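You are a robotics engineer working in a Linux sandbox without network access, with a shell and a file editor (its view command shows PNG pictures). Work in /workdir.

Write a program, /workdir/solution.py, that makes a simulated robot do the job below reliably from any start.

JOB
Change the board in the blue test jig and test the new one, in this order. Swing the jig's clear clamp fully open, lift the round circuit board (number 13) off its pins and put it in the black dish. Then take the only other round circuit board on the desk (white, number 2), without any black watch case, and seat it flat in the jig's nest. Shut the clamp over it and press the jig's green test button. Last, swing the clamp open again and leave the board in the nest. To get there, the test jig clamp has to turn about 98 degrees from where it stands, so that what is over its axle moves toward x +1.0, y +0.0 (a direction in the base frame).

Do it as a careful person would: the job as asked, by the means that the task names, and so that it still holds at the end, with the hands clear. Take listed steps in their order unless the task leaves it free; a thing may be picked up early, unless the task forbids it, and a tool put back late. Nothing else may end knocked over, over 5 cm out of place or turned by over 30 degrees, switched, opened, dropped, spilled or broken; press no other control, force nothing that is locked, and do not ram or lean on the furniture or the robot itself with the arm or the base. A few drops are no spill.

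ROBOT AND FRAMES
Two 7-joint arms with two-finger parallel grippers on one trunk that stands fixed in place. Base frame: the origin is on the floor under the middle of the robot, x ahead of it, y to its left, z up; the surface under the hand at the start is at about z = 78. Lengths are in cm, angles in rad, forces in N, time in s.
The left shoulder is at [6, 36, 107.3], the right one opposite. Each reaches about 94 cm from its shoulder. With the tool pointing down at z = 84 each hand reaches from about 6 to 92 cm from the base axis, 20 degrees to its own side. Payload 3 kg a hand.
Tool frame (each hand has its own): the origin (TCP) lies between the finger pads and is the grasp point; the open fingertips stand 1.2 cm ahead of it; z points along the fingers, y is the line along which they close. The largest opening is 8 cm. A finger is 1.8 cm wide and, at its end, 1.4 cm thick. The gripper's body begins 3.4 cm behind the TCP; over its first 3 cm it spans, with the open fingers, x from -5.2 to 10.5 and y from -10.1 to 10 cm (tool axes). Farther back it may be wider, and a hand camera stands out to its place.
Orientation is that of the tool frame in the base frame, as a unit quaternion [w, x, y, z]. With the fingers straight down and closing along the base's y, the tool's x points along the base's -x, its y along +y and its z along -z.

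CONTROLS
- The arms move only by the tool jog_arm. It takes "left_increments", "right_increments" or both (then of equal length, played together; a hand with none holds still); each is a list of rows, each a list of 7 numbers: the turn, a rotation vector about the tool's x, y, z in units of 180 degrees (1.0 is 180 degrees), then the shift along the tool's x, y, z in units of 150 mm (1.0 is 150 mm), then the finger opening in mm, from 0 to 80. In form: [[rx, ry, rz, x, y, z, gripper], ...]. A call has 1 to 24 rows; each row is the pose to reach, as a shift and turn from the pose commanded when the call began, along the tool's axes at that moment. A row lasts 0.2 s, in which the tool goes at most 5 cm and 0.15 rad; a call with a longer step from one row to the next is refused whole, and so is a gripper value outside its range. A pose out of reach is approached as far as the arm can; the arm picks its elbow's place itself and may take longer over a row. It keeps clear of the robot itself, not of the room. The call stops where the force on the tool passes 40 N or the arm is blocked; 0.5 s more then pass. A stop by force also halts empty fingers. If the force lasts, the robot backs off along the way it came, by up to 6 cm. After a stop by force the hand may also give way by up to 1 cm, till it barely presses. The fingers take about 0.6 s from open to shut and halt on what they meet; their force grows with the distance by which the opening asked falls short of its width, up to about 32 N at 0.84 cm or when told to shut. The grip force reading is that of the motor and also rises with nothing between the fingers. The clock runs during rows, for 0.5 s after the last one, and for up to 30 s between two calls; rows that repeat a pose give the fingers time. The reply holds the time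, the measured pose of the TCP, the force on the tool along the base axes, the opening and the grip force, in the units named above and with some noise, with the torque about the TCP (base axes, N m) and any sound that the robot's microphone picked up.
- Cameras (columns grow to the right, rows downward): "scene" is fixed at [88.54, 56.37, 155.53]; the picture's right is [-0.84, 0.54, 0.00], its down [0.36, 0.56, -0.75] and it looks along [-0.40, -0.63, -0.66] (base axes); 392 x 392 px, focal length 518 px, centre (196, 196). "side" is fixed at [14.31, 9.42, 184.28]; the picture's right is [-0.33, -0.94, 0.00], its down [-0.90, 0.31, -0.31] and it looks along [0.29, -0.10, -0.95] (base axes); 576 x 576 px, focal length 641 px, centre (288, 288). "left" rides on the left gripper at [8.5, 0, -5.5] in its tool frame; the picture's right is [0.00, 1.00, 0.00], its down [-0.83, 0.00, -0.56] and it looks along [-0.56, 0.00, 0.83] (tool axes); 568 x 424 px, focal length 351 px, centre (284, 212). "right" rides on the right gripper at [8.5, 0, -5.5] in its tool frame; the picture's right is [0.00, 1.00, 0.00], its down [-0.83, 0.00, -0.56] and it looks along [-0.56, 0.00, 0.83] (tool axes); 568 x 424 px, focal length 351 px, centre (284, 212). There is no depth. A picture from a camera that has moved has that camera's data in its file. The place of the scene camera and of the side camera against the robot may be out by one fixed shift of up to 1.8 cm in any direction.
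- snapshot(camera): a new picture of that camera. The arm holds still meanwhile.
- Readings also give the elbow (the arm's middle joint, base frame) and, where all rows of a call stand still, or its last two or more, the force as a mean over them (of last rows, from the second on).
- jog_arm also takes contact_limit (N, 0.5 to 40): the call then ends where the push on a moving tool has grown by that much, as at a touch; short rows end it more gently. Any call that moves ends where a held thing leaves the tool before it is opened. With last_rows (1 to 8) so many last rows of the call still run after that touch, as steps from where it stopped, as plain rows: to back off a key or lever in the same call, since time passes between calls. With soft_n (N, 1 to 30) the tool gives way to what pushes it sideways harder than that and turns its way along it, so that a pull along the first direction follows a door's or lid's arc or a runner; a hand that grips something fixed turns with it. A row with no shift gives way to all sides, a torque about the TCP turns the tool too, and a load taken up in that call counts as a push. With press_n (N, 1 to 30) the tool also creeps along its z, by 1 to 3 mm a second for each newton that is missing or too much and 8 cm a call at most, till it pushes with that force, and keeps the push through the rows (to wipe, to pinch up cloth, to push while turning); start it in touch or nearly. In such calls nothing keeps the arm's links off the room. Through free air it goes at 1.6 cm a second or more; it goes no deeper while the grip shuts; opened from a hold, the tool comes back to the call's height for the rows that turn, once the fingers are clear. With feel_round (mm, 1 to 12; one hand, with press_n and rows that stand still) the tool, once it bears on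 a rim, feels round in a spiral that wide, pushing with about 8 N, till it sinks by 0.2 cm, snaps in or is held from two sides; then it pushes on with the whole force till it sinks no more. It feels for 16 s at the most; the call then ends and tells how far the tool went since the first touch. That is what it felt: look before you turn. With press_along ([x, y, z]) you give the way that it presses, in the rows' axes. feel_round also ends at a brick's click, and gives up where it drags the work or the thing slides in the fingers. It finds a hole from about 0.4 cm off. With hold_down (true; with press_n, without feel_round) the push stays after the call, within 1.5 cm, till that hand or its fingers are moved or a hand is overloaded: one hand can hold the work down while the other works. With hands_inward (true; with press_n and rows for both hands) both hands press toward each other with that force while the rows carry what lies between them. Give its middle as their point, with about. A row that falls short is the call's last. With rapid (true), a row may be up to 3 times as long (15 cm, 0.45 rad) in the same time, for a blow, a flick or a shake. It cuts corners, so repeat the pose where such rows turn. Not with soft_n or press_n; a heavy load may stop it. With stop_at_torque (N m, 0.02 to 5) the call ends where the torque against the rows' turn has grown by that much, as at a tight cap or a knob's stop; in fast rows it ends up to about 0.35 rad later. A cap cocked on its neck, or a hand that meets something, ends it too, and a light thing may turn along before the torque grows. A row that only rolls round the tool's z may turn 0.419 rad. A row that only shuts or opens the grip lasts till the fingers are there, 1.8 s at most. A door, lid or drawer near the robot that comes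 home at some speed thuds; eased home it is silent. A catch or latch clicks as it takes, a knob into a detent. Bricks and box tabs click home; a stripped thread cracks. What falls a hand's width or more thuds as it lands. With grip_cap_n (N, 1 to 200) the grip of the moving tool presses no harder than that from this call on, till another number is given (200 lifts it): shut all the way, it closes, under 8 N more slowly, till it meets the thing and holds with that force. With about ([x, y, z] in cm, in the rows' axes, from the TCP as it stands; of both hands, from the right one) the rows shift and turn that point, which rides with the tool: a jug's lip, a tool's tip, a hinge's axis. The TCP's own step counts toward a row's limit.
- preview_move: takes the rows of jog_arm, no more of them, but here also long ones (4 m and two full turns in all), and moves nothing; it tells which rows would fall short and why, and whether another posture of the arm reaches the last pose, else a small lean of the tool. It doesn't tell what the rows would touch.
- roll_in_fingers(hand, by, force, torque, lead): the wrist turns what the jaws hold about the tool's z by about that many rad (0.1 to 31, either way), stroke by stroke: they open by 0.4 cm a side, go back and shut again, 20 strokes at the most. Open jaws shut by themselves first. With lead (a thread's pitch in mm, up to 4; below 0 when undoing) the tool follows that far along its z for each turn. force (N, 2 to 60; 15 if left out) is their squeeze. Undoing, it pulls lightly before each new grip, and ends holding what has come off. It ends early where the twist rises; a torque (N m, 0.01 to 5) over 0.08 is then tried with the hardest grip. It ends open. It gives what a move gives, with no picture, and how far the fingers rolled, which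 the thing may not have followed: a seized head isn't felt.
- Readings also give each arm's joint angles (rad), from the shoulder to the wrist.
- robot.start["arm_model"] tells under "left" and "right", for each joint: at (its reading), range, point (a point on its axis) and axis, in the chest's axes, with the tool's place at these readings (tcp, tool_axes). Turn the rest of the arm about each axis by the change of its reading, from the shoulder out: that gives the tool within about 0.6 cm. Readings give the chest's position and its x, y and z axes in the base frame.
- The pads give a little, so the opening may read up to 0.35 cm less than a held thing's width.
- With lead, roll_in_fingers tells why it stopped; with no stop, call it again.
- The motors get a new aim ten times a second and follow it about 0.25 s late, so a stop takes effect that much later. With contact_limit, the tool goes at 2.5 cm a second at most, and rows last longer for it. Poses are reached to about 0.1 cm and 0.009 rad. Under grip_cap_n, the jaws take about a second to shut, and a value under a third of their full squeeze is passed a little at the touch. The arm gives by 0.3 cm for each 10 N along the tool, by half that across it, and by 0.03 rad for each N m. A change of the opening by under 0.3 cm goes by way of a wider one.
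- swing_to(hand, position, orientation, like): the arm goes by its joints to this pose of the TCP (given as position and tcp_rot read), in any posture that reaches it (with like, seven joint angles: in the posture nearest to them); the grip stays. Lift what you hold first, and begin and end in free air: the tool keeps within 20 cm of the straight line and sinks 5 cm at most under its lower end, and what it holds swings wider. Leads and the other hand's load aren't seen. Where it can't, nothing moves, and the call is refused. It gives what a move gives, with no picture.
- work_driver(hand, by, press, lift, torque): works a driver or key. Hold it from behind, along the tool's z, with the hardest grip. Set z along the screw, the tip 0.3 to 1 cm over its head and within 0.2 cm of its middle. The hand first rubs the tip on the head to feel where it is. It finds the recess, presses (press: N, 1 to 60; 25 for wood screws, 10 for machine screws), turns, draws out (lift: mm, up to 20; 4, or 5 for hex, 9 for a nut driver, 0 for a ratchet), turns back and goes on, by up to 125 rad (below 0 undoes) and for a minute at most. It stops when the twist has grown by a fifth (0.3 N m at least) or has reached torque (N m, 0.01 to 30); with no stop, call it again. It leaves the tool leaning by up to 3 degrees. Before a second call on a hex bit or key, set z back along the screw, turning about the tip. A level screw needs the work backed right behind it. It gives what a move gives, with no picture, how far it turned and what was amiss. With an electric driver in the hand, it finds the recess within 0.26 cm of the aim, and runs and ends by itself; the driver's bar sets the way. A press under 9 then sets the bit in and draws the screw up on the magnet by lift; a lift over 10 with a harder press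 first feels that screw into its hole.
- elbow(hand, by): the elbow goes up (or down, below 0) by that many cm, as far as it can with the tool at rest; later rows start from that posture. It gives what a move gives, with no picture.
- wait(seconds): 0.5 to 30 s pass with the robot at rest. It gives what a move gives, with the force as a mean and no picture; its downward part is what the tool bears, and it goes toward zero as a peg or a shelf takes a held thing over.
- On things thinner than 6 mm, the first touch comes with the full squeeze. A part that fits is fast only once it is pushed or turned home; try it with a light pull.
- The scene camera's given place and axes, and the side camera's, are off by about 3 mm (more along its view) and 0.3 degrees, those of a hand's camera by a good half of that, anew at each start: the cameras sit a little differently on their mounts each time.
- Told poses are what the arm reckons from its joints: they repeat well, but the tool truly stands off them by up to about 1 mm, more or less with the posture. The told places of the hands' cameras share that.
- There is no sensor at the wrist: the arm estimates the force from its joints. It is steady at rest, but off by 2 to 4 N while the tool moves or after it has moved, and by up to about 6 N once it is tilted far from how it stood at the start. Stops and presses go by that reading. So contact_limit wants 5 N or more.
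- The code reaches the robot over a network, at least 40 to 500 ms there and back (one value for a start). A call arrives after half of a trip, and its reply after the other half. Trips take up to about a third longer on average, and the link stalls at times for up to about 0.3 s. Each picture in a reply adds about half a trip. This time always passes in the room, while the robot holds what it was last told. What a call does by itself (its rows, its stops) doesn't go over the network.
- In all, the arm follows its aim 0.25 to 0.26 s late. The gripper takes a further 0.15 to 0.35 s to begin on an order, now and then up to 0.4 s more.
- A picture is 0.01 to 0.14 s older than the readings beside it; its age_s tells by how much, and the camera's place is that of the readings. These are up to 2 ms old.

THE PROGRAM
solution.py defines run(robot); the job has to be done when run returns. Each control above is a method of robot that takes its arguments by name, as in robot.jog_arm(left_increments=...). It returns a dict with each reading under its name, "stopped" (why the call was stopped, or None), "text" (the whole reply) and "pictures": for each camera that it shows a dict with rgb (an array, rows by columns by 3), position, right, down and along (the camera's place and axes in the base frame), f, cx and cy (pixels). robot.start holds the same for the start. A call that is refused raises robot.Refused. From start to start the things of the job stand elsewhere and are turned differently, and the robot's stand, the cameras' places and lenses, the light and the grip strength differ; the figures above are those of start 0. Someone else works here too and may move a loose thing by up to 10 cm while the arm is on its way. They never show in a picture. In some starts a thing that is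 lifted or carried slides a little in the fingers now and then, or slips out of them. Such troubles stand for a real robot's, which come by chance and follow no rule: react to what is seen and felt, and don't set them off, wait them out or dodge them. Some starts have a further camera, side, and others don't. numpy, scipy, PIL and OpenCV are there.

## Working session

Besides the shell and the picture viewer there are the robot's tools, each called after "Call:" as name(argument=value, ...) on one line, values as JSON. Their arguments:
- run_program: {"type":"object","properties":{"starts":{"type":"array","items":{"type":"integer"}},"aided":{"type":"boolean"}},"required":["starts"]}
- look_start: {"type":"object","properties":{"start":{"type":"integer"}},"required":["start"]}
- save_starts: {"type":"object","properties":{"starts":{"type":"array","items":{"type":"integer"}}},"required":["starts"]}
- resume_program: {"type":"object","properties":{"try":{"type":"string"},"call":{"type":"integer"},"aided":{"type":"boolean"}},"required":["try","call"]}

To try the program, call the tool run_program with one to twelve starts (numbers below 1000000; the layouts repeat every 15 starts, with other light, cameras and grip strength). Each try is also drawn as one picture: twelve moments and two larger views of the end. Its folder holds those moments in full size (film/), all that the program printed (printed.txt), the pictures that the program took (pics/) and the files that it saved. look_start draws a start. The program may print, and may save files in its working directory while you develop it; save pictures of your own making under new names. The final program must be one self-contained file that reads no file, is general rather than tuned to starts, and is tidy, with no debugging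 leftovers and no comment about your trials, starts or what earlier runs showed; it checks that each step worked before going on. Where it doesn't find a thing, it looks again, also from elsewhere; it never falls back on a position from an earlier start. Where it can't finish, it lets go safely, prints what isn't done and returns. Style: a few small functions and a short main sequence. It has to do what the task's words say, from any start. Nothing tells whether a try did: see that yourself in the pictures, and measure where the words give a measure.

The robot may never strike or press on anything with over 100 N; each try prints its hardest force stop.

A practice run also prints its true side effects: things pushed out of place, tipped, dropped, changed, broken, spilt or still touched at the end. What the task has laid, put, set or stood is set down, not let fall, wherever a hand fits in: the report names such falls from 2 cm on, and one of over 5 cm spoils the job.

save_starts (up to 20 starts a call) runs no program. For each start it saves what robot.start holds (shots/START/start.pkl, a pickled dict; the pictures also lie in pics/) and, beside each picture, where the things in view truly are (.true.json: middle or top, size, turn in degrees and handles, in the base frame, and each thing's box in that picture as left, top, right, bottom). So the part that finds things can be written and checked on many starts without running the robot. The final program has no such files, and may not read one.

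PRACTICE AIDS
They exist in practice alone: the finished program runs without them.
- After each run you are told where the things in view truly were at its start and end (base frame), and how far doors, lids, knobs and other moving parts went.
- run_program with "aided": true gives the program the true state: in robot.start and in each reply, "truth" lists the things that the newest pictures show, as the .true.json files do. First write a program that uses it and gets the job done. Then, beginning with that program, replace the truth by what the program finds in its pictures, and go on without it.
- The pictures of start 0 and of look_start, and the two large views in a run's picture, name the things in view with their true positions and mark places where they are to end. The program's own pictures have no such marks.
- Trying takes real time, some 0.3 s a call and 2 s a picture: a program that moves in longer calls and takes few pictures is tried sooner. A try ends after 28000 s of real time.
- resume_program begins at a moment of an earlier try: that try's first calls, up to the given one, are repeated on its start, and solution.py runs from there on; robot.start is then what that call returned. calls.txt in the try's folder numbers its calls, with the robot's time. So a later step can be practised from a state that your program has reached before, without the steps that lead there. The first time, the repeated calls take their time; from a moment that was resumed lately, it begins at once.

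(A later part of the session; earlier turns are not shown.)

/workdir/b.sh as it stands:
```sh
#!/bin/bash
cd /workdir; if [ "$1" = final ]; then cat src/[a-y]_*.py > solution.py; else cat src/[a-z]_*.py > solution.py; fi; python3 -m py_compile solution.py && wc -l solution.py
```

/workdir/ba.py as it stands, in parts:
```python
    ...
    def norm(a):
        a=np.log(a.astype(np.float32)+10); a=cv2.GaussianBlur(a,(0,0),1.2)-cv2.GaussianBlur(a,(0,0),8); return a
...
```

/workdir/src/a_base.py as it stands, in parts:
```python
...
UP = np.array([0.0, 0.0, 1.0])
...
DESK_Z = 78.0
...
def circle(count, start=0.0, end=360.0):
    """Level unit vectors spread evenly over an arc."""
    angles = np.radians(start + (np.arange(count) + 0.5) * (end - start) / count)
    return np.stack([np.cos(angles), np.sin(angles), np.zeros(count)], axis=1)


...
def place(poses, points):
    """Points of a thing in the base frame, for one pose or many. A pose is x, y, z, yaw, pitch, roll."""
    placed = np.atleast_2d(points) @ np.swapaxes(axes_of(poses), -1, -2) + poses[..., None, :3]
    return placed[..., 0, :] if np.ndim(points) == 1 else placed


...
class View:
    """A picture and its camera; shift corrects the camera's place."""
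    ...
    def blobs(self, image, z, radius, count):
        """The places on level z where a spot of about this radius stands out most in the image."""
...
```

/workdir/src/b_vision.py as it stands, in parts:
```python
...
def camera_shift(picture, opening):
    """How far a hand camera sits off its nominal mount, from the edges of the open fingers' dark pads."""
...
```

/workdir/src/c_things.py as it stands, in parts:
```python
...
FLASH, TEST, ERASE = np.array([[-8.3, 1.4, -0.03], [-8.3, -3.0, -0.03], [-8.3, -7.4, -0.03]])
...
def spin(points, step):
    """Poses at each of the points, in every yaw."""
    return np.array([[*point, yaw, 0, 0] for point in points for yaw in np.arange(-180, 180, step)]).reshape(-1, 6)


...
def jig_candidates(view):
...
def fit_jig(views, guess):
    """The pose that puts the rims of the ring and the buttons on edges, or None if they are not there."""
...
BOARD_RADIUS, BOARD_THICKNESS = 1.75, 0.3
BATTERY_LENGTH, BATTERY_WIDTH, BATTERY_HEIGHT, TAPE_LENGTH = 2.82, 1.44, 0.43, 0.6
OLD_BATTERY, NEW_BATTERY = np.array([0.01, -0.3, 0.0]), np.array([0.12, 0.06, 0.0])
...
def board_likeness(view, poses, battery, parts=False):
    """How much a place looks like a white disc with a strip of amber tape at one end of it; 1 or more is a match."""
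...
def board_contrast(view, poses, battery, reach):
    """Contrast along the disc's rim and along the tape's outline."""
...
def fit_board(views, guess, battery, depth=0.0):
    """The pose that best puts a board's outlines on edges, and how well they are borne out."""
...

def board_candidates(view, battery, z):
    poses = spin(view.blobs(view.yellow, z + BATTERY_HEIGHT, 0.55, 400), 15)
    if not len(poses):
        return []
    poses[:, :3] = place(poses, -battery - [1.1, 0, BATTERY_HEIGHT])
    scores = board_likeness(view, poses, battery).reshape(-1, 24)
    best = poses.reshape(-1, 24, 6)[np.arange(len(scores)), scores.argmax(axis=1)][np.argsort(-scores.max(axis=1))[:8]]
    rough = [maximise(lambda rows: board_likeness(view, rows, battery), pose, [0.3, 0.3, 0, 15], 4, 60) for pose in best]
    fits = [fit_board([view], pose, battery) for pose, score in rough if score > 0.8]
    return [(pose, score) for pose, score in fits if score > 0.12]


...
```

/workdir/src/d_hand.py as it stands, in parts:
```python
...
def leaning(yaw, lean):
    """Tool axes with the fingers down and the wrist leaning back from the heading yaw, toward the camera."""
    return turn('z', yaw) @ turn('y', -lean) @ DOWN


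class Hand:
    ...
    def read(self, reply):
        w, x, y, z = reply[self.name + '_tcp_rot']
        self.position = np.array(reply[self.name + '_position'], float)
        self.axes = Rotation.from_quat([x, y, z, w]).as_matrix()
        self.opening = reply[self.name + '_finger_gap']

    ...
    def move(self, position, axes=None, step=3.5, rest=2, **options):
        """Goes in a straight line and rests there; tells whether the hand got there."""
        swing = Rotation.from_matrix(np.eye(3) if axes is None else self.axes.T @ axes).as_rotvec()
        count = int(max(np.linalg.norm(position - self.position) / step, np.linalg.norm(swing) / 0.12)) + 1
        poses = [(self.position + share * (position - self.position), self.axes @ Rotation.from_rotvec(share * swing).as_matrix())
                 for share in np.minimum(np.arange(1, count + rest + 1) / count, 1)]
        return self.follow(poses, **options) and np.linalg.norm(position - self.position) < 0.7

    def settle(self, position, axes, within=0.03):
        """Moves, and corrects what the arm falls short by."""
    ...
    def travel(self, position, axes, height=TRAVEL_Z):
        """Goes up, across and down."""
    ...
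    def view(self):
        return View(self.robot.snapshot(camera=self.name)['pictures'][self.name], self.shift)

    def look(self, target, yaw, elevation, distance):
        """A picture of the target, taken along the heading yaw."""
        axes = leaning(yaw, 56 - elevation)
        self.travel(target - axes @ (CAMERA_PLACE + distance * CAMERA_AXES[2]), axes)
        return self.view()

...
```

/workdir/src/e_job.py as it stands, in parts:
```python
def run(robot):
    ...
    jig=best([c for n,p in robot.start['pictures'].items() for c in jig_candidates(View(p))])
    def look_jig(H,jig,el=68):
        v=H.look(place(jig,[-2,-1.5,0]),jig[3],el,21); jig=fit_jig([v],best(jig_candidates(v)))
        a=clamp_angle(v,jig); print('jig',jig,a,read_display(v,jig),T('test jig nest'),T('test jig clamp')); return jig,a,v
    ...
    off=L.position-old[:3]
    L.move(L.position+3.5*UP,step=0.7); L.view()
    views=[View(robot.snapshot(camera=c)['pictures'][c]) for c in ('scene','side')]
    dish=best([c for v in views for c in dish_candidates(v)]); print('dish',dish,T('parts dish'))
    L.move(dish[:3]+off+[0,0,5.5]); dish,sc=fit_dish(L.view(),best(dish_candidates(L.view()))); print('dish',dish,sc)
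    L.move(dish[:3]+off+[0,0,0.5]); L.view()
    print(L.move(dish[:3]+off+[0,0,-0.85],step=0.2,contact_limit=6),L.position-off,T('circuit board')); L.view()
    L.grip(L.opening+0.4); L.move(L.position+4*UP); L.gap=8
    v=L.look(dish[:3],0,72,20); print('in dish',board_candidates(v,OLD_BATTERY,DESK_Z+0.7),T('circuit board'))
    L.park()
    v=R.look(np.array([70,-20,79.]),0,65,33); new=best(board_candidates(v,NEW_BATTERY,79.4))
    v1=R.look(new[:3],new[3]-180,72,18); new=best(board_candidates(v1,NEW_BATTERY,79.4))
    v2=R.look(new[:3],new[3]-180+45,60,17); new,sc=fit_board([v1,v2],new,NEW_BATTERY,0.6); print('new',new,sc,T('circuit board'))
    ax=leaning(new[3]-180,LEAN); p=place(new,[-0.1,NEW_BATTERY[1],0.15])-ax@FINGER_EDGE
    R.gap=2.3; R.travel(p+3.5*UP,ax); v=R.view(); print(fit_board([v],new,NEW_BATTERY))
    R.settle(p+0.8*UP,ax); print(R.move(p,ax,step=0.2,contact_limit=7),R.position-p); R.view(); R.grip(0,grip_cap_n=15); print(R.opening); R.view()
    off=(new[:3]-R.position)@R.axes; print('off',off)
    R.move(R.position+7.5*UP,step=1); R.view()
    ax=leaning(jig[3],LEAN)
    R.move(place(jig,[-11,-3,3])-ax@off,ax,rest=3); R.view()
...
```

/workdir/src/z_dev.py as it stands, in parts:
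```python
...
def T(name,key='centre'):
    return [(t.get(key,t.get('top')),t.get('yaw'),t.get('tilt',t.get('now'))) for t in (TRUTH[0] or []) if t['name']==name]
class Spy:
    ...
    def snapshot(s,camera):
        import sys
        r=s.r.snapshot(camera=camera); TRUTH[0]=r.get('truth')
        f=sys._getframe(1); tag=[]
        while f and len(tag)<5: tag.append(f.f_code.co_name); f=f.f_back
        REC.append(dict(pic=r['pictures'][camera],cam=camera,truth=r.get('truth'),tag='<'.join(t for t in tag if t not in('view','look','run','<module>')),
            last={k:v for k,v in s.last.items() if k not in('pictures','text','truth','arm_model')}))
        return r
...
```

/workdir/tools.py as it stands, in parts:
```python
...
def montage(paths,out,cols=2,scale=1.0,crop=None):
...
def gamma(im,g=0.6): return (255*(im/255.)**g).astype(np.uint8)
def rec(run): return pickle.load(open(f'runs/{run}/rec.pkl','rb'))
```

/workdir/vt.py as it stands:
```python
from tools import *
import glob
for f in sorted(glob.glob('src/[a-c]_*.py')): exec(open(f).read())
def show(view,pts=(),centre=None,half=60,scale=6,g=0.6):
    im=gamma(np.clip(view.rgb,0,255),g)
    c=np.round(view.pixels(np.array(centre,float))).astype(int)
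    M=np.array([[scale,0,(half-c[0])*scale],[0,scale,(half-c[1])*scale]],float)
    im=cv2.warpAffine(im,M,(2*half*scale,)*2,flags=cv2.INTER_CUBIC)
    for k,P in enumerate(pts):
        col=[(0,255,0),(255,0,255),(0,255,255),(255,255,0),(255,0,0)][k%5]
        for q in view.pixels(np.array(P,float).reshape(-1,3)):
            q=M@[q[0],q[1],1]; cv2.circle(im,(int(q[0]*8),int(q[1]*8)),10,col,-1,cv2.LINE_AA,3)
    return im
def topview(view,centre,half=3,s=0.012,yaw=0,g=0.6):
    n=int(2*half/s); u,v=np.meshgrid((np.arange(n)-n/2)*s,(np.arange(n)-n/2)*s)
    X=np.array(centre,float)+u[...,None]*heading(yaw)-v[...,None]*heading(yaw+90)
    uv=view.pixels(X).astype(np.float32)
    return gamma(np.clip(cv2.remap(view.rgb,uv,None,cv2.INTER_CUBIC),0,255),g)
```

Call:
run_program(starts=[0], aided=true)

```text
start 0: the program crashed; ended at 30 s after 12 calls; force stops 0; side effects: none; picture: runs/012_start0/film.png
truly, at the start (base frame, cm): test jig clamp middle [66.7, 11.5, 83.7], turned to 0.0 degrees (shut 0.0, open 100.0); circuit board middle [66.7, 11.5, 82.5], turned -90.0 degrees; parts dish middle [30.3, -4.6, 79.2], turned 9.0 degrees; circuit board middle [74.6, -20.7, 79.5], turned -90.0 degrees; test jig nest top [66.7, 11.5, 82.0], turned -90.0 degrees; test jig test button middle [58.4, 8.5, 82.1], slid to -0.0 (shut 0.0, open 0.2); charger power switch middle [53.7, 39.9, 81.7], slid to 0.0 (shut 0.0, open 1.2); charger middle [56.5, 31.5, 79.7], turned -90.0 degrees; wristwatch middle [67.1, -20.2, 80.2], turned -90.0 degrees; test jig flash button middle [58.4, 12.9, 82.1], slid to -0.0 (shut 0.0, open 0.2); first part of the stud strap middle [68.2, -16.7, 79.6], turned to -0.3 degrees (shut -40.0, open 40.0); first part of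 the holed strap middle [69.4, -22.8, 79.6], turned to 0.3 degrees (shut -40.0, open 40.0); twin-tip probe middle [68.0, 34.9, 78.6], turned -90.0 degrees; second part of the stud strap middle [70.2, -15.5, 79.1], turned to -0.1 degrees (shut -40.0, open 40.0); second part of the holed strap middle [71.4, -21.8, 79.2], turned to 0.4 degrees (shut -40.0, open 40.0); third part of the holed strap middle [72.6, -19.7, 79.0], turned to 0.1 degrees (shut -40.0, open 40.0)
truly, at the end (base frame, cm): test jig clamp middle [71.1, 11.6, 87.1], turned to 100.0 degrees (shut 0.0, open 100.0); circuit board middle [66.7, 11.6, 82.5], turned -89.0 degrees; parts dish middle [30.3, -4.6, 79.2], turned 9.0 degrees; circuit board middle [74.6, -20.7, 79.5], turned -90.0 degrees; test jig nest top [66.7, 11.6, 82.0], turned -89.0 degrees; test jig test button middle [58.4, 8.5, 82.1], slid to -0.0 (shut 0.0, open 0.2); test jig flash button middle [58.4, 12.9, 82.1], slid to -0.0 (shut 0.0, open 0.2); test jig middle [61.5, 8.5, 80.9], turned -89.0 degrees; test jig erase button middle [58.5, 4.1, 82.1], slid to -0.0 (shut 0.0, open 0.2); test jig power switch middle [54.5, 7.9, 82.7], slid to 1.2 (shut 0.0, open 1.2); rubber stamp middle [78.5, 12.5, 81.9], turned -90.0 degrees; charger middle [56.5, 31.5, 79.7], turned -90.0 degrees; label printer print button middle [85.5, 24.9, 83.6], slid to -0.0 (shut 0.0, open 0.2); build list middle [56.0, -30.7, 78.0], its own corners [[51.8, -19.5, 78.0], [48.9, -40.3, 78.0], [60.3, -41.9, 78.0], [63.2, -21.1, 78.0]], 100% lying open; pill pouch middle [76.5, -11.8, 78.0], its own corners [[72.1, -7.1, 78.0], [73.0, -17.1, 78.0], [81.0, -16.4, 78.0], [80.1, -6.4, 78.0]], 100% lying open; twin-tip probe middle [68.0, 34.9, 78.6], turned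 -90.0 degrees
truly, parts that move: test jig clamp turns from 0 (shut) to 100 (open) degrees: 0 at the start, 0 to 100 on the way, 100 at the end; test jig test button slides from 0 (shut) to 2 (open) mm: -0 at the start, -0 to -0 on the way, -0 at the end; charger power switch slides from 0 (shut) to 12 (open) mm: 0 at the start, 0 to 0 on the way, 0 at the end; test jig flash button slides from 0 (shut) to 2 (open) mm: -0 at the start, -0 to -0 on the way, -0 at the end; first part of the stud strap turns from -40 (shut) to 40 (open) degrees: -0.3 at the start, -0.3 to -0.3 on the way, -0.3 at the end; first part of the holed strap turns from -40 (shut) to 40 (open) degrees: 0.3 at the start, 0.3 to 0.3 on the way, 0.3 at the end; second part of the stud strap turns from -40 (shut) to 40 (open) degrees: -0.1 at the start, -0.1 to -0.1 on the way, -0.1 at the end; second part of the holed strap turns from -40 (shut) to 40 (open) degrees: 0.4 at the start, 0.4 to 0.4 on the way, 0.4 at the end
jig [66.71 11.7  82.42  0.16  0.    0.  ] -1.0 READY [([66.7, 11.5, 82.0], -90.0, None)] [([66.7, 11.5, 83.7], None, 0.0)]
knob 1.59
knob 1.59
jig [66.73 11.78 82.45  0.75  0.    0.  ] 80.0 LID OPEN [([66.7, 11.6, 82.0], -89.0, None)] [([71.1, 11.6, 87.1], None, 100.0)]
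Traceback (most recent call last):
  File "solution.py", line 517, in run
    try: _run(Spy(robot))
         ~~~~^^^^^^^^^^^^
  File "solution.py", line 452, in run
    old,sc=max(board_candidates(v,OLD_BATTERY,jig[2]),key=lambda c:c[1]); print('old',old,sc)
           ~~~^^^^^^^^^^^^^^^^^^^^^^^^^^^^^^^^^^^^^^^^^^^^^^^^^^^^^^^^^^
ValueError: max() iterable argument is empty
```

```bash
cd /workdir; cat >> vt.py <<'EOF'
def load(run):
    d=pickle.load(open(f'runs/{run}/rec.pkl','rb')); st=d['start']
    sh={c:camera_shift(st['pictures'][c],st[c+'_finger_gap']) for c in ('left','right')}
    for r in d['rec']: r['v']=View(r['pic'],sh.get(r['cam'],np.zeros(3)))
    return d['rec']
def tr(r,name): return [t for t in r['truth'] if t['name']==name]
np.set_printoptions(precision=2,suppress=True,linewidth=200)
EOF
cat > t8.py <<'EOF'
from vt import *
R=load('012_start0'); v=R[1]['v']
p,s=fit_board([v],np.array([66.73,11.78,82.45,90,0,0]),OLD_BATTERY); print(p,s,board_likeness(v,p,OLD_BATTERY,1),board_likeness(v,p,OLD_BATTERY))
print([np.quantile(c,[.1,.3,.5,.7]) for c in board_contrast(v,p,OLD_BATTERY,1.5)])
montage([gamma(r['pic']['rgb']) for r in R],'pics/m.png',2,1.3)
EOF
python3 t8.py
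```

```text
[66.76 11.8  82.45 90.01  0.    0.  ] 0.3088084 [ 0.47 -0.29  0.15 -0.81  0.16] 1.2446924
[array([-0.03,  0.31,  0.36,  0.44]), array([0.32, 0.4 , 0.43, 0.47])]
```

View /workdir/pics/m.png

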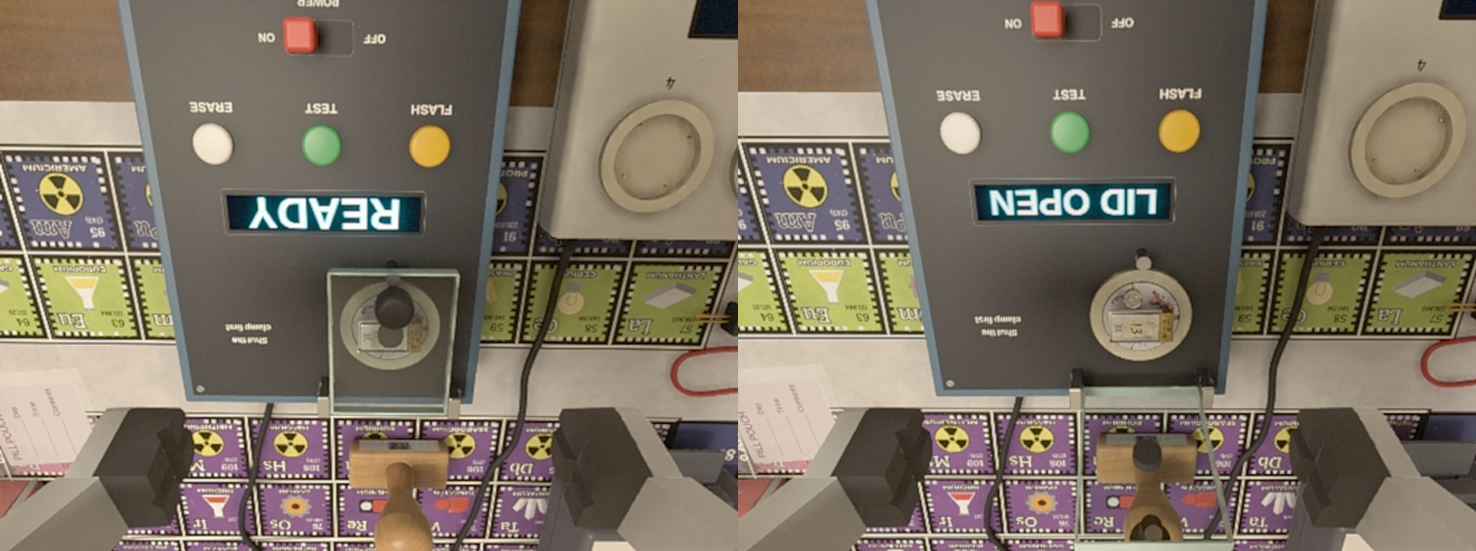

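```bash
cd /workdir; python3 - <<'EOF'
s=open('src/c_things.py').read()
s=s.replace('''def board_candidates(view, battery, z):
    poses = spin(view.blobs(view.yellow, z + BATTERY_HEIGHT, 0.55, 400), 15)
''','''def board_candidates(view, battery, near, within=np.inf):
    """Boards that lie about level with the point near and within that distance of it."""
    tapes = view.blobs(view.yellow, near[2] + BATTERY_HEIGHT, 0.55, 2000)
    poses = spin(tapes[np.linalg.norm(tapes - near[:3], axis=1) < within + BOARD_RADIUS][:400], 15)
''')
s=s.replace("[np.argsort(-scores.max(axis=1))[:8]]","[np.argsort(-scores.max(axis=1))[:24]]")
s=s.replace("for pose, score in rough if score > 0.8]","for pose, score in sorted(rough, key=lambda fit: -fit[1])[:12] if score > 0.7]")
open('src/c_things.py','w').write(s)
s=open('src/e_job.py').read()
s=s.replace("def look_jig(H,jig,el=68)","def look_jig(H,jig,el=61)").replace("place(jig,[-2,-1.5,0]),jig[3],el,21","place(jig,[-0.5,-1.5,0]),jig[3],el,22")
s=s.replace("OLD_BATTERY,jig[2])","OLD_BATTERY,jig,3)").replace("OLD_BATTERY,DESK_Z+0.7)","OLD_BATTERY,dish[:3]-1.7*UP,4)")
s=s.replace("board_candidates(v,NEW_BATTERY,79.4)","board_candidates(v,NEW_BATTERY,79.4*UP)").replace("board_candidates(v1,NEW_BATTERY,79.4)","board_candidates(v1,NEW_BATTERY,new,3)")
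open('src/e_job.py','w').write(s)
EOF
./b.sh
```

```text
520 solution.py
```

Call:
run_program(starts=[0], aided=true)

```text
start 0: the program ran to its end; ended at 195 s after 111 calls; force stops 0; side effects: none; picture: runs/013_start0/film.png
truly, at the start (base frame, cm): test jig clamp middle [66.7, 11.5, 83.7], turned to 0.0 degrees (shut 0.0, open 100.0); circuit board middle [66.7, 11.5, 82.5], turned -90.0 degrees; parts dish middle [30.3, -4.6, 79.2], turned 9.0 degrees; circuit board middle [74.6, -20.7, 79.5], turned -90.0 degrees; test jig nest top [66.7, 11.5, 82.0], turned -90.0 degrees; test jig test button middle [58.4, 8.5, 82.1], slid to -0.0 (shut 0.0, open 0.2); charger power switch middle [53.7, 39.9, 81.7], slid to 0.0 (shut 0.0, open 1.2); charger middle [56.5, 31.5, 79.7], turned -90.0 degrees; wristwatch middle [67.1, -20.2, 80.2], turned -90.0 degrees; test jig flash button middle [58.4, 12.9, 82.1], slid to -0.0 (shut 0.0, open 0.2); first part of the stud strap middle [68.2, -16.7, 79.6], turned to -0.3 degrees (shut -40.0, open 40.0); first part of the holed strap middle [69.4, -22.8, 79.6], turned to 0.3 degrees (shut -40.0, open 40.0); twin-tip probe middle [68.0, 34.9, 78.6], turned -90.0 degrees; second part of the stud strap middle [70.2, -15.5, 79.1], turned to -0.1 degrees (shut -40.0, open 40.0); second part of the holed strap middle [71.4, -21.8, 79.2], turned to 0.4 degrees (shut -40.0, open 40.0); third part of the holed strap middle [72.6, -19.7, 79.0], turned to 0.1 degrees (shut -40.0, open 40.0)
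truly, at the end (base frame, cm): test jig clamp middle [66.5, 11.5, 83.7], turned to 0.1 degrees (shut 0.0, open 100.0); circuit board middle [30.2, -4.6, 78.8], turned -91.0 degrees; parts dish middle [30.3, -4.6, 79.2], turned 8.0 degrees; circuit board middle [66.5, 11.5, 82.5], turned -36.0 degrees; test jig nest top [66.5, 11.5, 82.0], turned -88.0 degrees; test jig test button middle [58.3, 8.1, 82.1], slid to -0.0 (shut 0.0, open 0.2); test jig flash button middle [58.1, 12.5, 82.1], slid to -0.0 (shut 0.0, open 0.2); test jig middle [61.4, 8.3, 80.9], turned -88.0 degrees; test jig erase button middle [58.5, 3.7, 82.1], slid to -0.0 (shut 0.0, open 0.2); test jig power switch middle [54.4, 7.4, 82.7], slid to 1.2 (shut 0.0, open 1.2); rubber stamp middle [78.5, 12.5, 81.9], turned -90.0 degrees; charger middle [56.5, 31.5, 79.7], turned -90.0 degrees; label printer print button middle [85.5, 24.9, 83.6], slid to -0.0 (shut 0.0, open 0.2); build list middle [56.0, -30.7, 78.0], its own corners [[51.8, -19.5, 78.0], [48.9, -40.3, 78.0], [60.3, -41.9, 78.0], [63.2, -21.1, 78.0]], 100% lying open; twin-tip probe middle [68.0, 34.9, 78.6], turned -90.0 degrees; pill pouch middle [76.5, -11.8, 78.0], its own corners [[72.1, -7.1, 78.0], [73.0, -17.1, 78.0], [81.0, -16.4, 78.0], [80.1, -6.4, 78.0]], 100% lying open
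truly, parts that move: test jig clamp turns from 0 (shut) to 100 (open) degrees: 0 at the start, 0 to 100 on the way, 0.1 at the end; test jig test button slides from 0 (shut) to 2 (open) mm: -0 at the start, -0 to 0.8 on the way, -0 at the end; charger power switch slides from 0 (shut) to 12 (open) mm: 0 at the start, 0 to 0 on the way, 0 at the end; test jig flash button slides from 0 (shut) to 2 (open) mm: -0 at the start, -0 to -0 on the way, -0 at the end; first part of the stud strap turns from -40 (shut) to 40 (open) degrees: -0.3 at the start, -0.3 to -0.2 on the way, -0.2 at the end; first part of the holed strap turns from -40 (shut) to 40 (open) degrees: 0.3 at the start, 0.3 to 0.5 on the way, 0.5 at the end; second part of the stud strap turns from -40 (shut) to 40 (open) degrees: -0.1 at the start, -0.1 to -0.1 on the way, -0.1 at the end; second part of the holed strap turns from -40 (shut) to 40 (open) degrees: 0.4 at the start, 0.4 to 0.7 on the way, 0.7 at the end
jig [66.71 11.66 82.44  0.14  0.    0.  ] -1.0 READY [([66.7, 11.5, 82.0], -90.0, None)] [([66.7, 11.5, 83.7], None, 0.0)]
knob 1.59
knob 1.59
jig [66.71 11.67 82.45  0.24  0.    0.  ] 96.0 LID OPEN [([66.7, 11.5, 82.0], -90.0, None)] [([71.1, 11.5, 87.1], None, 100.0)]
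old [66.75 11.69 82.45 89.46  0.    0.  ] 0.21030203
(array([66.79, 11.64, 82.45, 91.8 ,  0.  ,  0.  ]), np.float32(0.11551259))
True [-0.02 -0.03 -0.03]
2.83
dish [  30.24   -3.63   80.4  -180.      0.      0.  ] [([30.3, -4.6, 79.2], 9.0, 0)]
dish [  30.16   -4.5    80.4  -180.      0.      0.  ] 0.31429368
True [30.21 -4.5  79.54] [([30.2, -4.6, 79.6], -91.0, 1), ([74.6, -20.7, 79.5], -90.0, 0)]
in dish [(array([30.19, -4.42, 78.7 , 89.43,  0.  ,  0.  ]), np.float32(0.5872615))] [([30.2, -4.6, 78.8], -91.0, 0), ([74.6, -20.7, 79.5], -90.0, 0)]
new [ 74.61 -20.77  79.41 131.78   0.     0.  ] 0.4574031 [([30.2, -4.6, 78.8], -91.0, 0), ([74.6, -20.7, 79.5], -90.0, 0)]
(array([ 74.56, -20.74,  79.41, 131.19,   0.  ,   0.  ]), np.float32(0.15536022))
True [ 0.02 -0.01 -0.06]
1.38
off [1.04 0.04 1.25]
jig [66.74 11.4  82.27 -0.06  0.    0.  ]
[ 0.01 -0.02  0.54] [([30.2, -4.6, 78.8], -91.0, 0), ([66.7, 11.4, 82.9], -40.0, 0)]
[0.04 0.02 0.12] [([30.2, -4.6, 78.8], -91.0, 0), ([66.7, 11.5, 82.4], -40.0, 0)]
[([30.2, -4.6, 78.8], -91.0, 0), ([66.7, 11.5, 82.5], -38.0, 0)]
jig [66.77 11.39 82.29 -0.1   0.    0.  ] 99.0 LID OPEN [([66.7, 11.5, 82.0], -90.0, None)] [([71.1, 11.5, 87.1], None, 100.0)]
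jig [66.7  11.68 82.45  0.25  0.    0.  ] 96.0 LID OPEN [([66.7, 11.5, 82.0], -90.0, None)] [([71.1, 11.5, 87.1], None, 100.0)]
knob 1.56
   [t=167] heard: click
knob 1.56
jig [66.55 11.94 82.44  1.38  0.    0.  ] -1.0 READY [([66.5, 11.7, 82.0], -89.0, None)] [([66.6, 11.7, 83.7], None, 0.1)]
   [stop t=180] stopped in row 8 (left hand): the force on the tool changed by as much as was asked; the c
   [t=180] heard: click, click, click, click
False [-0.02  0.08 -0.09] [([58.3, 8.2, 82.0], None, 0.08)]
   [t=182] heard: click, click, click
```

```bash
cd /workdir; cat > t8.py <<'EOF'
from vt import *
R=load('013_start0')
print([(i,r['cam'],r['last']['clock']) for i,r in enumerate(R)])
montage([gamma(R[i]['pic']['rgb'],0.7) for i in (9,10,18,19,20,21,23,24,25,26,27,28,30,31,35)],'pics/m.png',3,1)
EOF
python3 t8.py
```

```text
[(0, 'left', 6.0), (1, 'left', 30.3), (2, 'left', 33.3), (3, 'left', 50.7), (4, 'scene', 50.7), (5, 'side', 50.7), (6, 'left', 56.4), (7, 'left', 56.4), (8, 'left', 59.3), (9, 'left', 62.6), (10, 'left', 69.1), (11, 'right', 77.6), (12, 'right', 83.2), (13, 'right', 86.9), (14, 'right', 90.5), (15, 'right', 98.1), (16, 'right', 102.7), (17, 'right', 106.2), (18, 'right', 110.5), (19, 'right', 113.2), (20, 'right', 115.7), (21, 'right', 122.7), (22, 'right', 129.3), (23, 'right', 131.9), (24, 'right', 134.7), (25, 'right', 137.6), (26, 'right', 140.1), (27, 'left', 148.5), (28, 'left', 173.1), (29, 'left', 183.5), (30, 'left', 185.6), (31, 'left', 187.8), (32, 'left', 189.8), (33, 'left', 191.9), (34, 'left', 194.0)]Traceback (most recent call last):
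  File "/workdir/t8.py", line 4, in <module>
    montage([gamma(R[i]['pic']['rgb'],0.7) for i in (9,10,18,19,20,21,23,24,25,26,27,28,30,31,35)],'pics/m.png',3,1)
                   ~^^^
IndexError: list index out of range
```

View /workdir/pics/m.png

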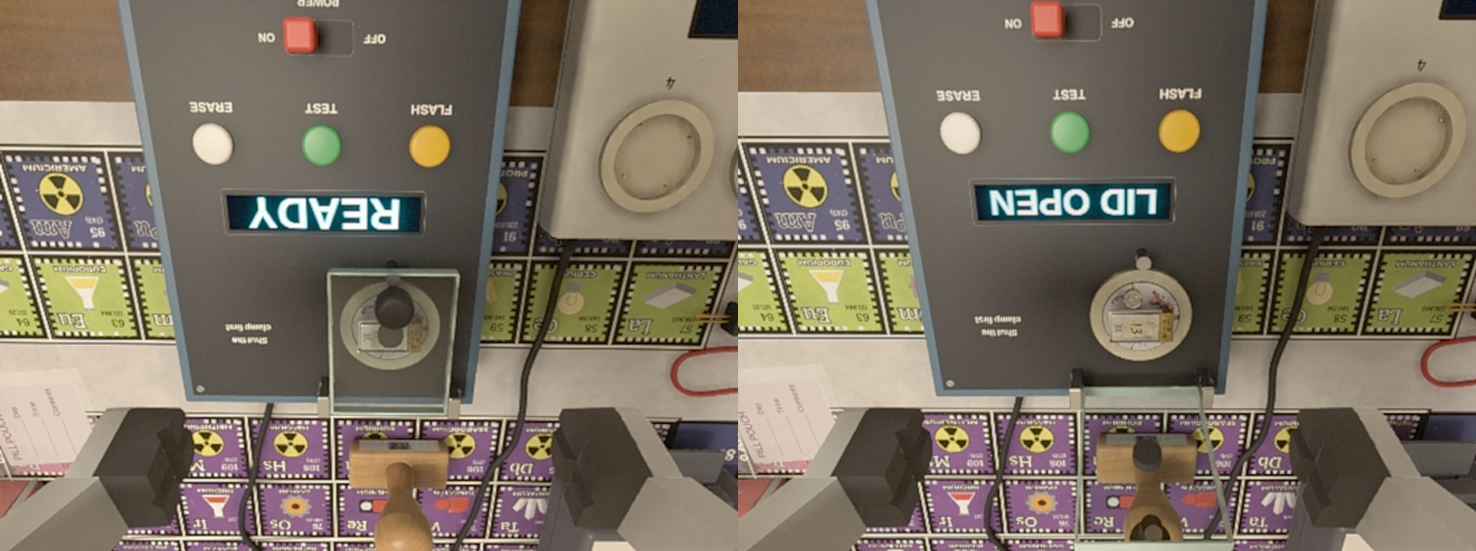

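```bash
cd /workdir; cat > t8.py <<'EOF'
from vt import *
R=load('013_start0')
montage([gamma(R[i]['pic']['rgb'],0.7) for i in (9,18,19,20,22,23,24,25,27,28,29,34)],'pics/m.png',3,1)
EOF
python3 t8.py
```

```text
(no output)
```

View /workdir/pics/m.png

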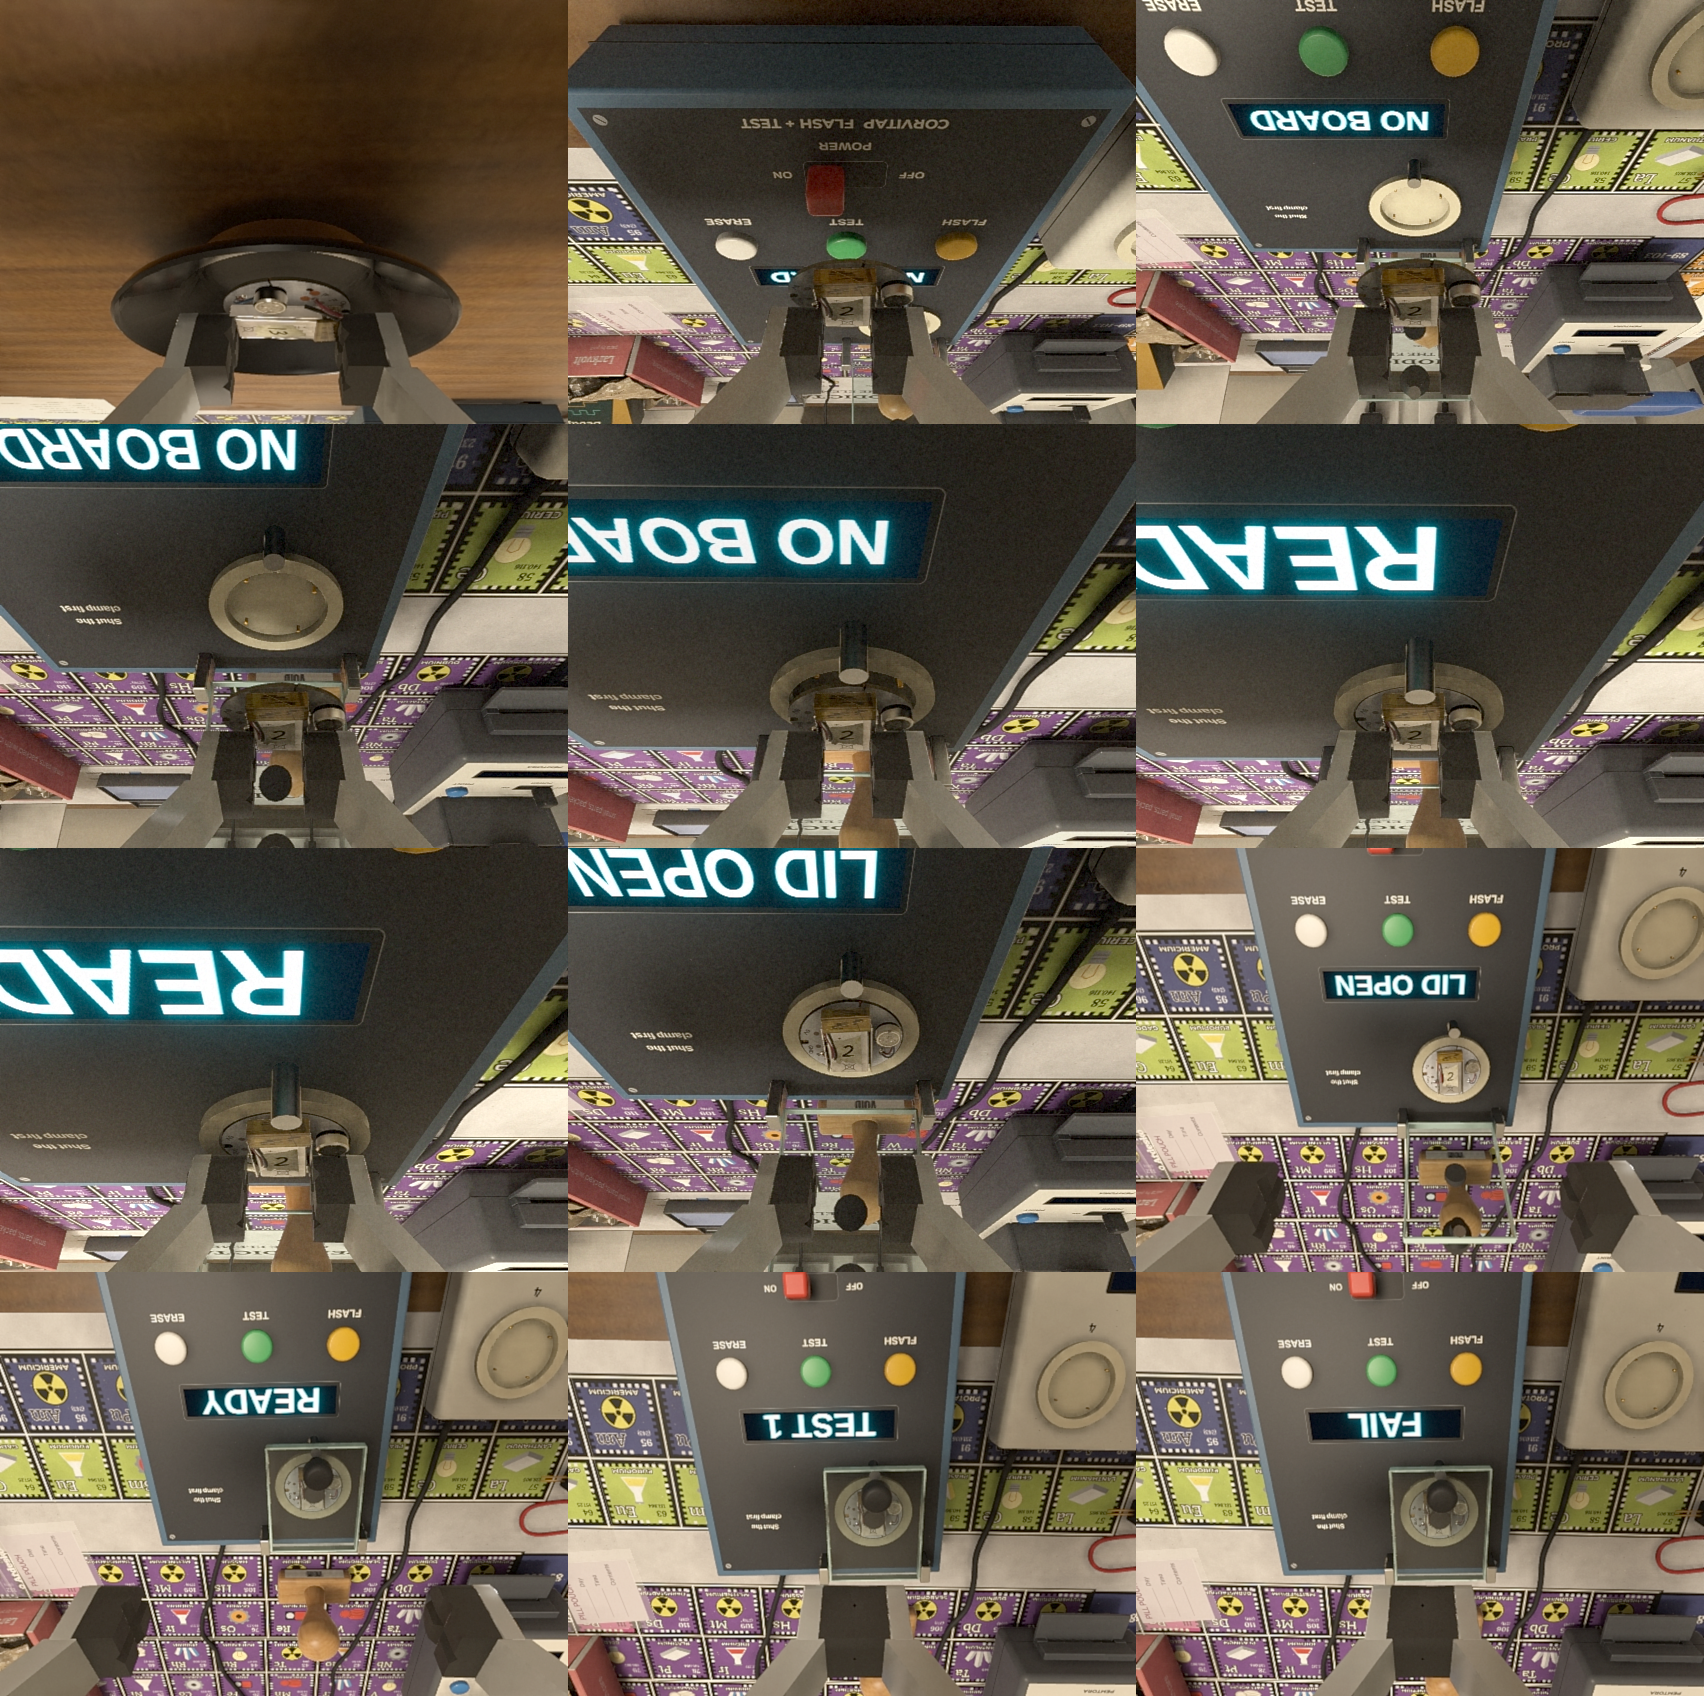

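```bash
cd /workdir; cat > t8.py <<'EOF'
from vt import *
R=load('013_start0')
montage([cv2.rotate(R[i]['pic']['rgb'][120:190,160:330],cv2.ROTATE_180) for i in range(29,35)],'pics/m.png',6,1)
EOF
python3 t8.py; grep -n "" runs/013_start0/calls.txt | tail -22 | tr '\n' ';'
cp src/e_job.py e_job_v1.py; cat > src/e_job.py <<'EOF'


def run(robot):
    L,R=Hand(robot,'left'),Hand(robot,'right')
    best=lambda c:max(c,key=lambda x:x[1])[0]
    jig=np.array([66.7,11.6,82.4,0,0,0])
    v=L.look(place(jig,[-.5,-1.5,0]),0,61,22); jig=fit_jig([v],best(jig_candidates(v)))
    L.gap=0; ax=leaning(jig[3],0); p=place(jig,TEST)+1.2*UP
    L.travel(p+4*UP,ax); L.settle(p+0.5*UP,ax,0.1)
    for k in range(9):
        L.move(p+(0.2-0.08*k)*UP,rest=3); print(L.position-p,T('test jig test button'),robot.last['left_contact_force'])
        robot.snapshot(camera='scene')
    L.move(p+1*UP)
    for i in range(12): robot.snapshot(camera='scene'); print(robot.wait(seconds=0.5)['clock'])
EOF
./b.sh
```

```text
90:90 161.3 s jog_arm;91:91 167.0 s jog_arm;92:92 169.5 s jog_arm;93:93 171.2 s jog_arm;94:94 173.1 s jog_arm;95:95 173.5 s snapshot;96:96 175.8 s jog_arm;97:97 177.7 s jog_arm;98:98 180.1 s jog_arm;99:99 181.6 s jog_arm;100:100 183.5 s jog_arm;101:101 183.9 s snapshot;102:102 185.6 s jog_arm;103:103 186.0 s snapshot;104:104 187.8 s jog_arm;105:105 188.1 s snapshot;106:106 189.8 s jog_arm;107:107 190.2 s snapshot;108:108 191.9 s jog_arm;109:109 192.3 s snapshot;110:110 194.0 s jog_arm;111:111 194.4 s snapshot;475 solution.py
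```

View /workdir/pics/m.png

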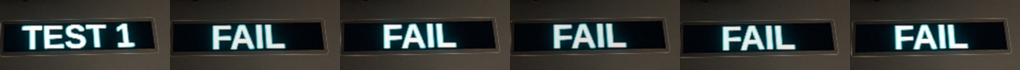

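Call:
run_program(starts=[0], aided=true)

```text
start 0: the program ran to its end; ended at 56 s after 48 calls; force stops 0; side effects: none; picture: runs/014_start0/film.png
truly, at the start (base frame, cm): test jig clamp middle [66.7, 11.5, 83.7], turned to 0.0 degrees (shut 0.0, open 100.0); circuit board middle [66.7, 11.5, 82.5], turned -90.0 degrees; parts dish middle [30.3, -4.6, 79.2], turned 9.0 degrees; circuit board middle [74.6, -20.7, 79.5], turned -90.0 degrees; test jig nest top [66.7, 11.5, 82.0], turned -90.0 degrees; test jig test button middle [58.4, 8.5, 82.1], slid to -0.0 (shut 0.0, open 0.2); charger power switch middle [53.7, 39.9, 81.7], slid to 0.0 (shut 0.0, open 1.2); charger middle [56.5, 31.5, 79.7], turned -90.0 degrees; wristwatch middle [67.1, -20.2, 80.2], turned -90.0 degrees; test jig flash button middle [58.4, 12.9, 82.1], slid to -0.0 (shut 0.0, open 0.2); first part of the stud strap middle [68.2, -16.7, 79.6], turned to -0.3 degrees (shut -40.0, open 40.0); first part of the holed strap middle [69.4, -22.8, 79.6], turned to 0.3 degrees (shut -40.0, open 40.0); twin-tip probe middle [68.0, 34.9, 78.6], turned -90.0 degrees; second part of the stud strap middle [70.2, -15.5, 79.1], turned to -0.1 degrees (shut -40.0, open 40.0); second part of the holed strap middle [71.4, -21.8, 79.2], turned to 0.4 degrees (shut -40.0, open 40.0); third part of the holed strap middle [72.6, -19.7, 79.0], turned to 0.1 degrees (shut -40.0, open 40.0)
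truly, at the end (base frame, cm): test jig clamp middle [66.7, 11.5, 83.7], turned to 0.1 degrees (shut 0.0, open 100.0); circuit board middle [66.7, 11.5, 82.5], turned -90.0 degrees; parts dish middle [30.3, -4.6, 79.2], turned 9.0 degrees; circuit board middle [74.6, -20.7, 79.5], turned -90.0 degrees; test jig nest top [66.7, 11.5, 82.0], turned -90.0 degrees; test jig test button middle [58.4, 8.5, 82.1], slid to -0.0 (shut 0.0, open 0.2); test jig power switch middle [54.5, 7.9, 82.7], slid to 1.2 (shut 0.0, open 1.2); test jig erase button middle [58.4, 4.1, 82.1], slid to -0.0 (shut 0.0, open 0.2); test jig flash button middle [58.4, 12.9, 82.1], slid to -0.0 (shut 0.0, open 0.2); test jig middle [61.5, 8.5, 80.9], turned -90.0 degrees; rubber stamp middle [78.5, 12.5, 81.9], turned -90.0 degrees; charger middle [56.5, 31.5, 79.7], turned -90.0 degrees; second part of the stud strap middle [70.2, -15.5, 79.1], turned to -0.1 degrees (shut -40.0, open 40.0); first part of the stud strap middle [68.2, -16.7, 79.6], turned to -0.3 degrees (shut -40.0, open 40.0); pill pouch middle [76.5, -11.8, 78.0], its own corners [[72.1, -7.1, 78.0], [73.0, -17.1, 78.0], [81.0, -16.4, 78.0], [80.1, -6.4, 78.0]], 100% lying open; third part of the stud strap middle [72.5, -15.5, 78.9], turned to 0.1 degrees (shut -40.0, open 40.0)
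truly, parts that move: test jig clamp turns from 0 (shut) to 100 (open) degrees: 0 at the start, 0 to 0.1 on the way, 0.1 at the end; test jig test button slides from 0 (shut) to 2 (open) mm: -0 at the start, -0 to 2 on the way, -0 at the end; charger power switch slides from 0 (shut) to 12 (open) mm: 0 at the start, 0 to 0 on the way, 0 at the end; test jig flash button slides from 0 (shut) to 2 (open) mm: -0 at the start, -0 to -0 on the way, -0 at the end; first part of the stud strap turns from -40 (shut) to 40 (open) degrees: -0.3 at the start, -0.3 to -0.3 on the way, -0.3 at the end; first part of the holed strap turns from -40 (shut) to 40 (open) degrees: 0.3 at the start, 0.3 to 0.3 on the way, 0.3 at the end; second part of the stud strap turns from -40 (shut) to 40 (open) degrees: -0.1 at the start, -0.1 to -0.1 on the way, -0.1 at the end; second part of the holed strap turns from -40 (shut) to 40 (open) degrees: 0.4 at the start, 0.4 to 0.4 on the way, 0.4 at the end
[0.03 0.07 0.26] [([58.4, 8.5, 82.1], None, -0.0)] [-0.7, -0.5, -1.6]
[-0.03 -0.02  0.14] [([58.4, 8.5, 82.1], None, -0.0)] [0.0, -1.9, -0.9]
[-0.01 -0.03  0.06] [([58.4, 8.5, 82.1], None, 0.01)] [-0.8, -0.9, -0.8]
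   [t=18] heard: click
[ 0.02  0.03 -0.07] [([58.4, 8.5, 81.9], None, 0.15)] [-1.6, -1.2, 0.0]
[ 0.02  0.03 -0.08] [([58.4, 8.5, 81.9], None, 0.15)] [-1.0, -0.6, 0.3]
[ 0.02  0.02 -0.11] [([58.4, 8.5, 81.9], None, 0.2)] [-1.1, 1.1, 2.5]
[ 0.02  0.02 -0.12] [([58.4, 8.5, 81.9], None, 0.2)] [-2.0, 1.6, 5.9]
[ 0.02  0.02 -0.12] [([58.4, 8.5, 81.9], None, 0.2)] [-3.6, 2.7, 10.3]
[ 0.02  0.01 -0.13] [([58.4, 8.5, 81.9], None, 0.2)] [-6.0, 3.8, 16.8]
   [t=32] heard: click
33.5
35.5
37.5
39.5
41.5
43.5
45.5
47.6
49.6
51.7
53.6
55.6
```

```bash
cd /workdir; cat > t8.py <<'EOF'
from vt import *
R=load('014_start0')
montage([topview(r['v'],[61.5,10.5,81.9],7,0.08,-90,g=1) for r in R[1:]],'pics/m.png',7,1)
EOF
python3 t8.py
```

```text
(no output)
```

View /workdir/pics/m.png

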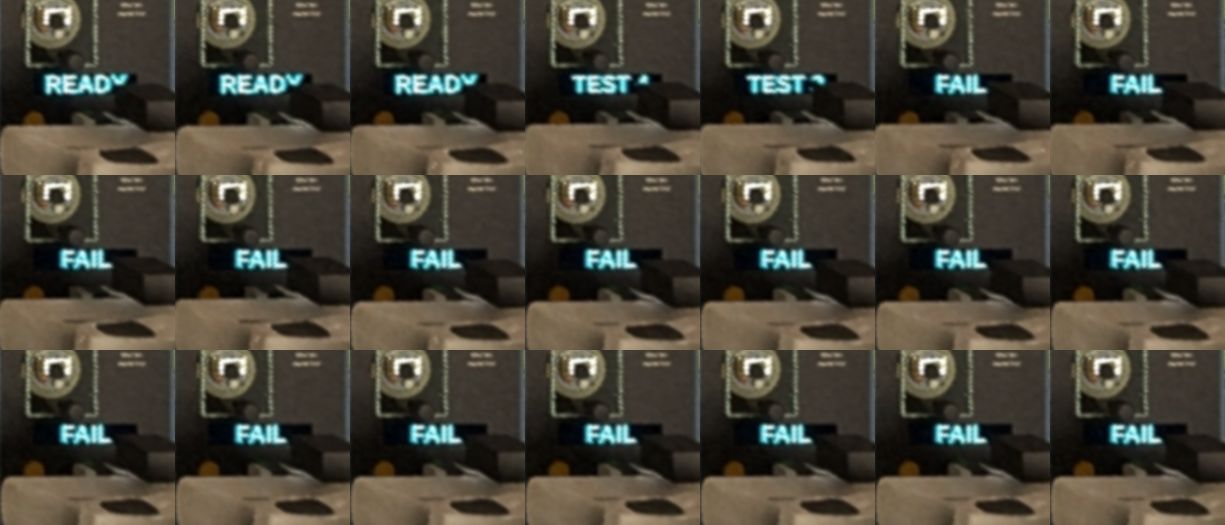

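```bash
cd /workdir; cp e_job_v1.py src/e_job.py; cat > t8.py <<'EOF'
from vt import *
R=load('013_start0')
ims=[]
off=np.array([1.04,0.04,1.25])
from scipy.spatial.transform import Rotation
for i in (16,17,18,19,20,21,22,23,24):
    r=R[i]; l=r['last']; w,x,y,z=l['right_tcp_rot']; A=Rotation.from_quat([x,y,z,w]).as_matrix(); p=np.array(l['right_position'])
    c=p+A@off
    v=r['v']; v.rgb=r['pic']['rgb'].astype(np.float32)*2.5
    ims.append(show(v,[c+1.75*circle(30)],c,half=70,scale=4,g=0.7)[130:430])
montage(ims,'pics/m.png',3,1)
EOF
python3 t8.py
```

```text
(no output)
```

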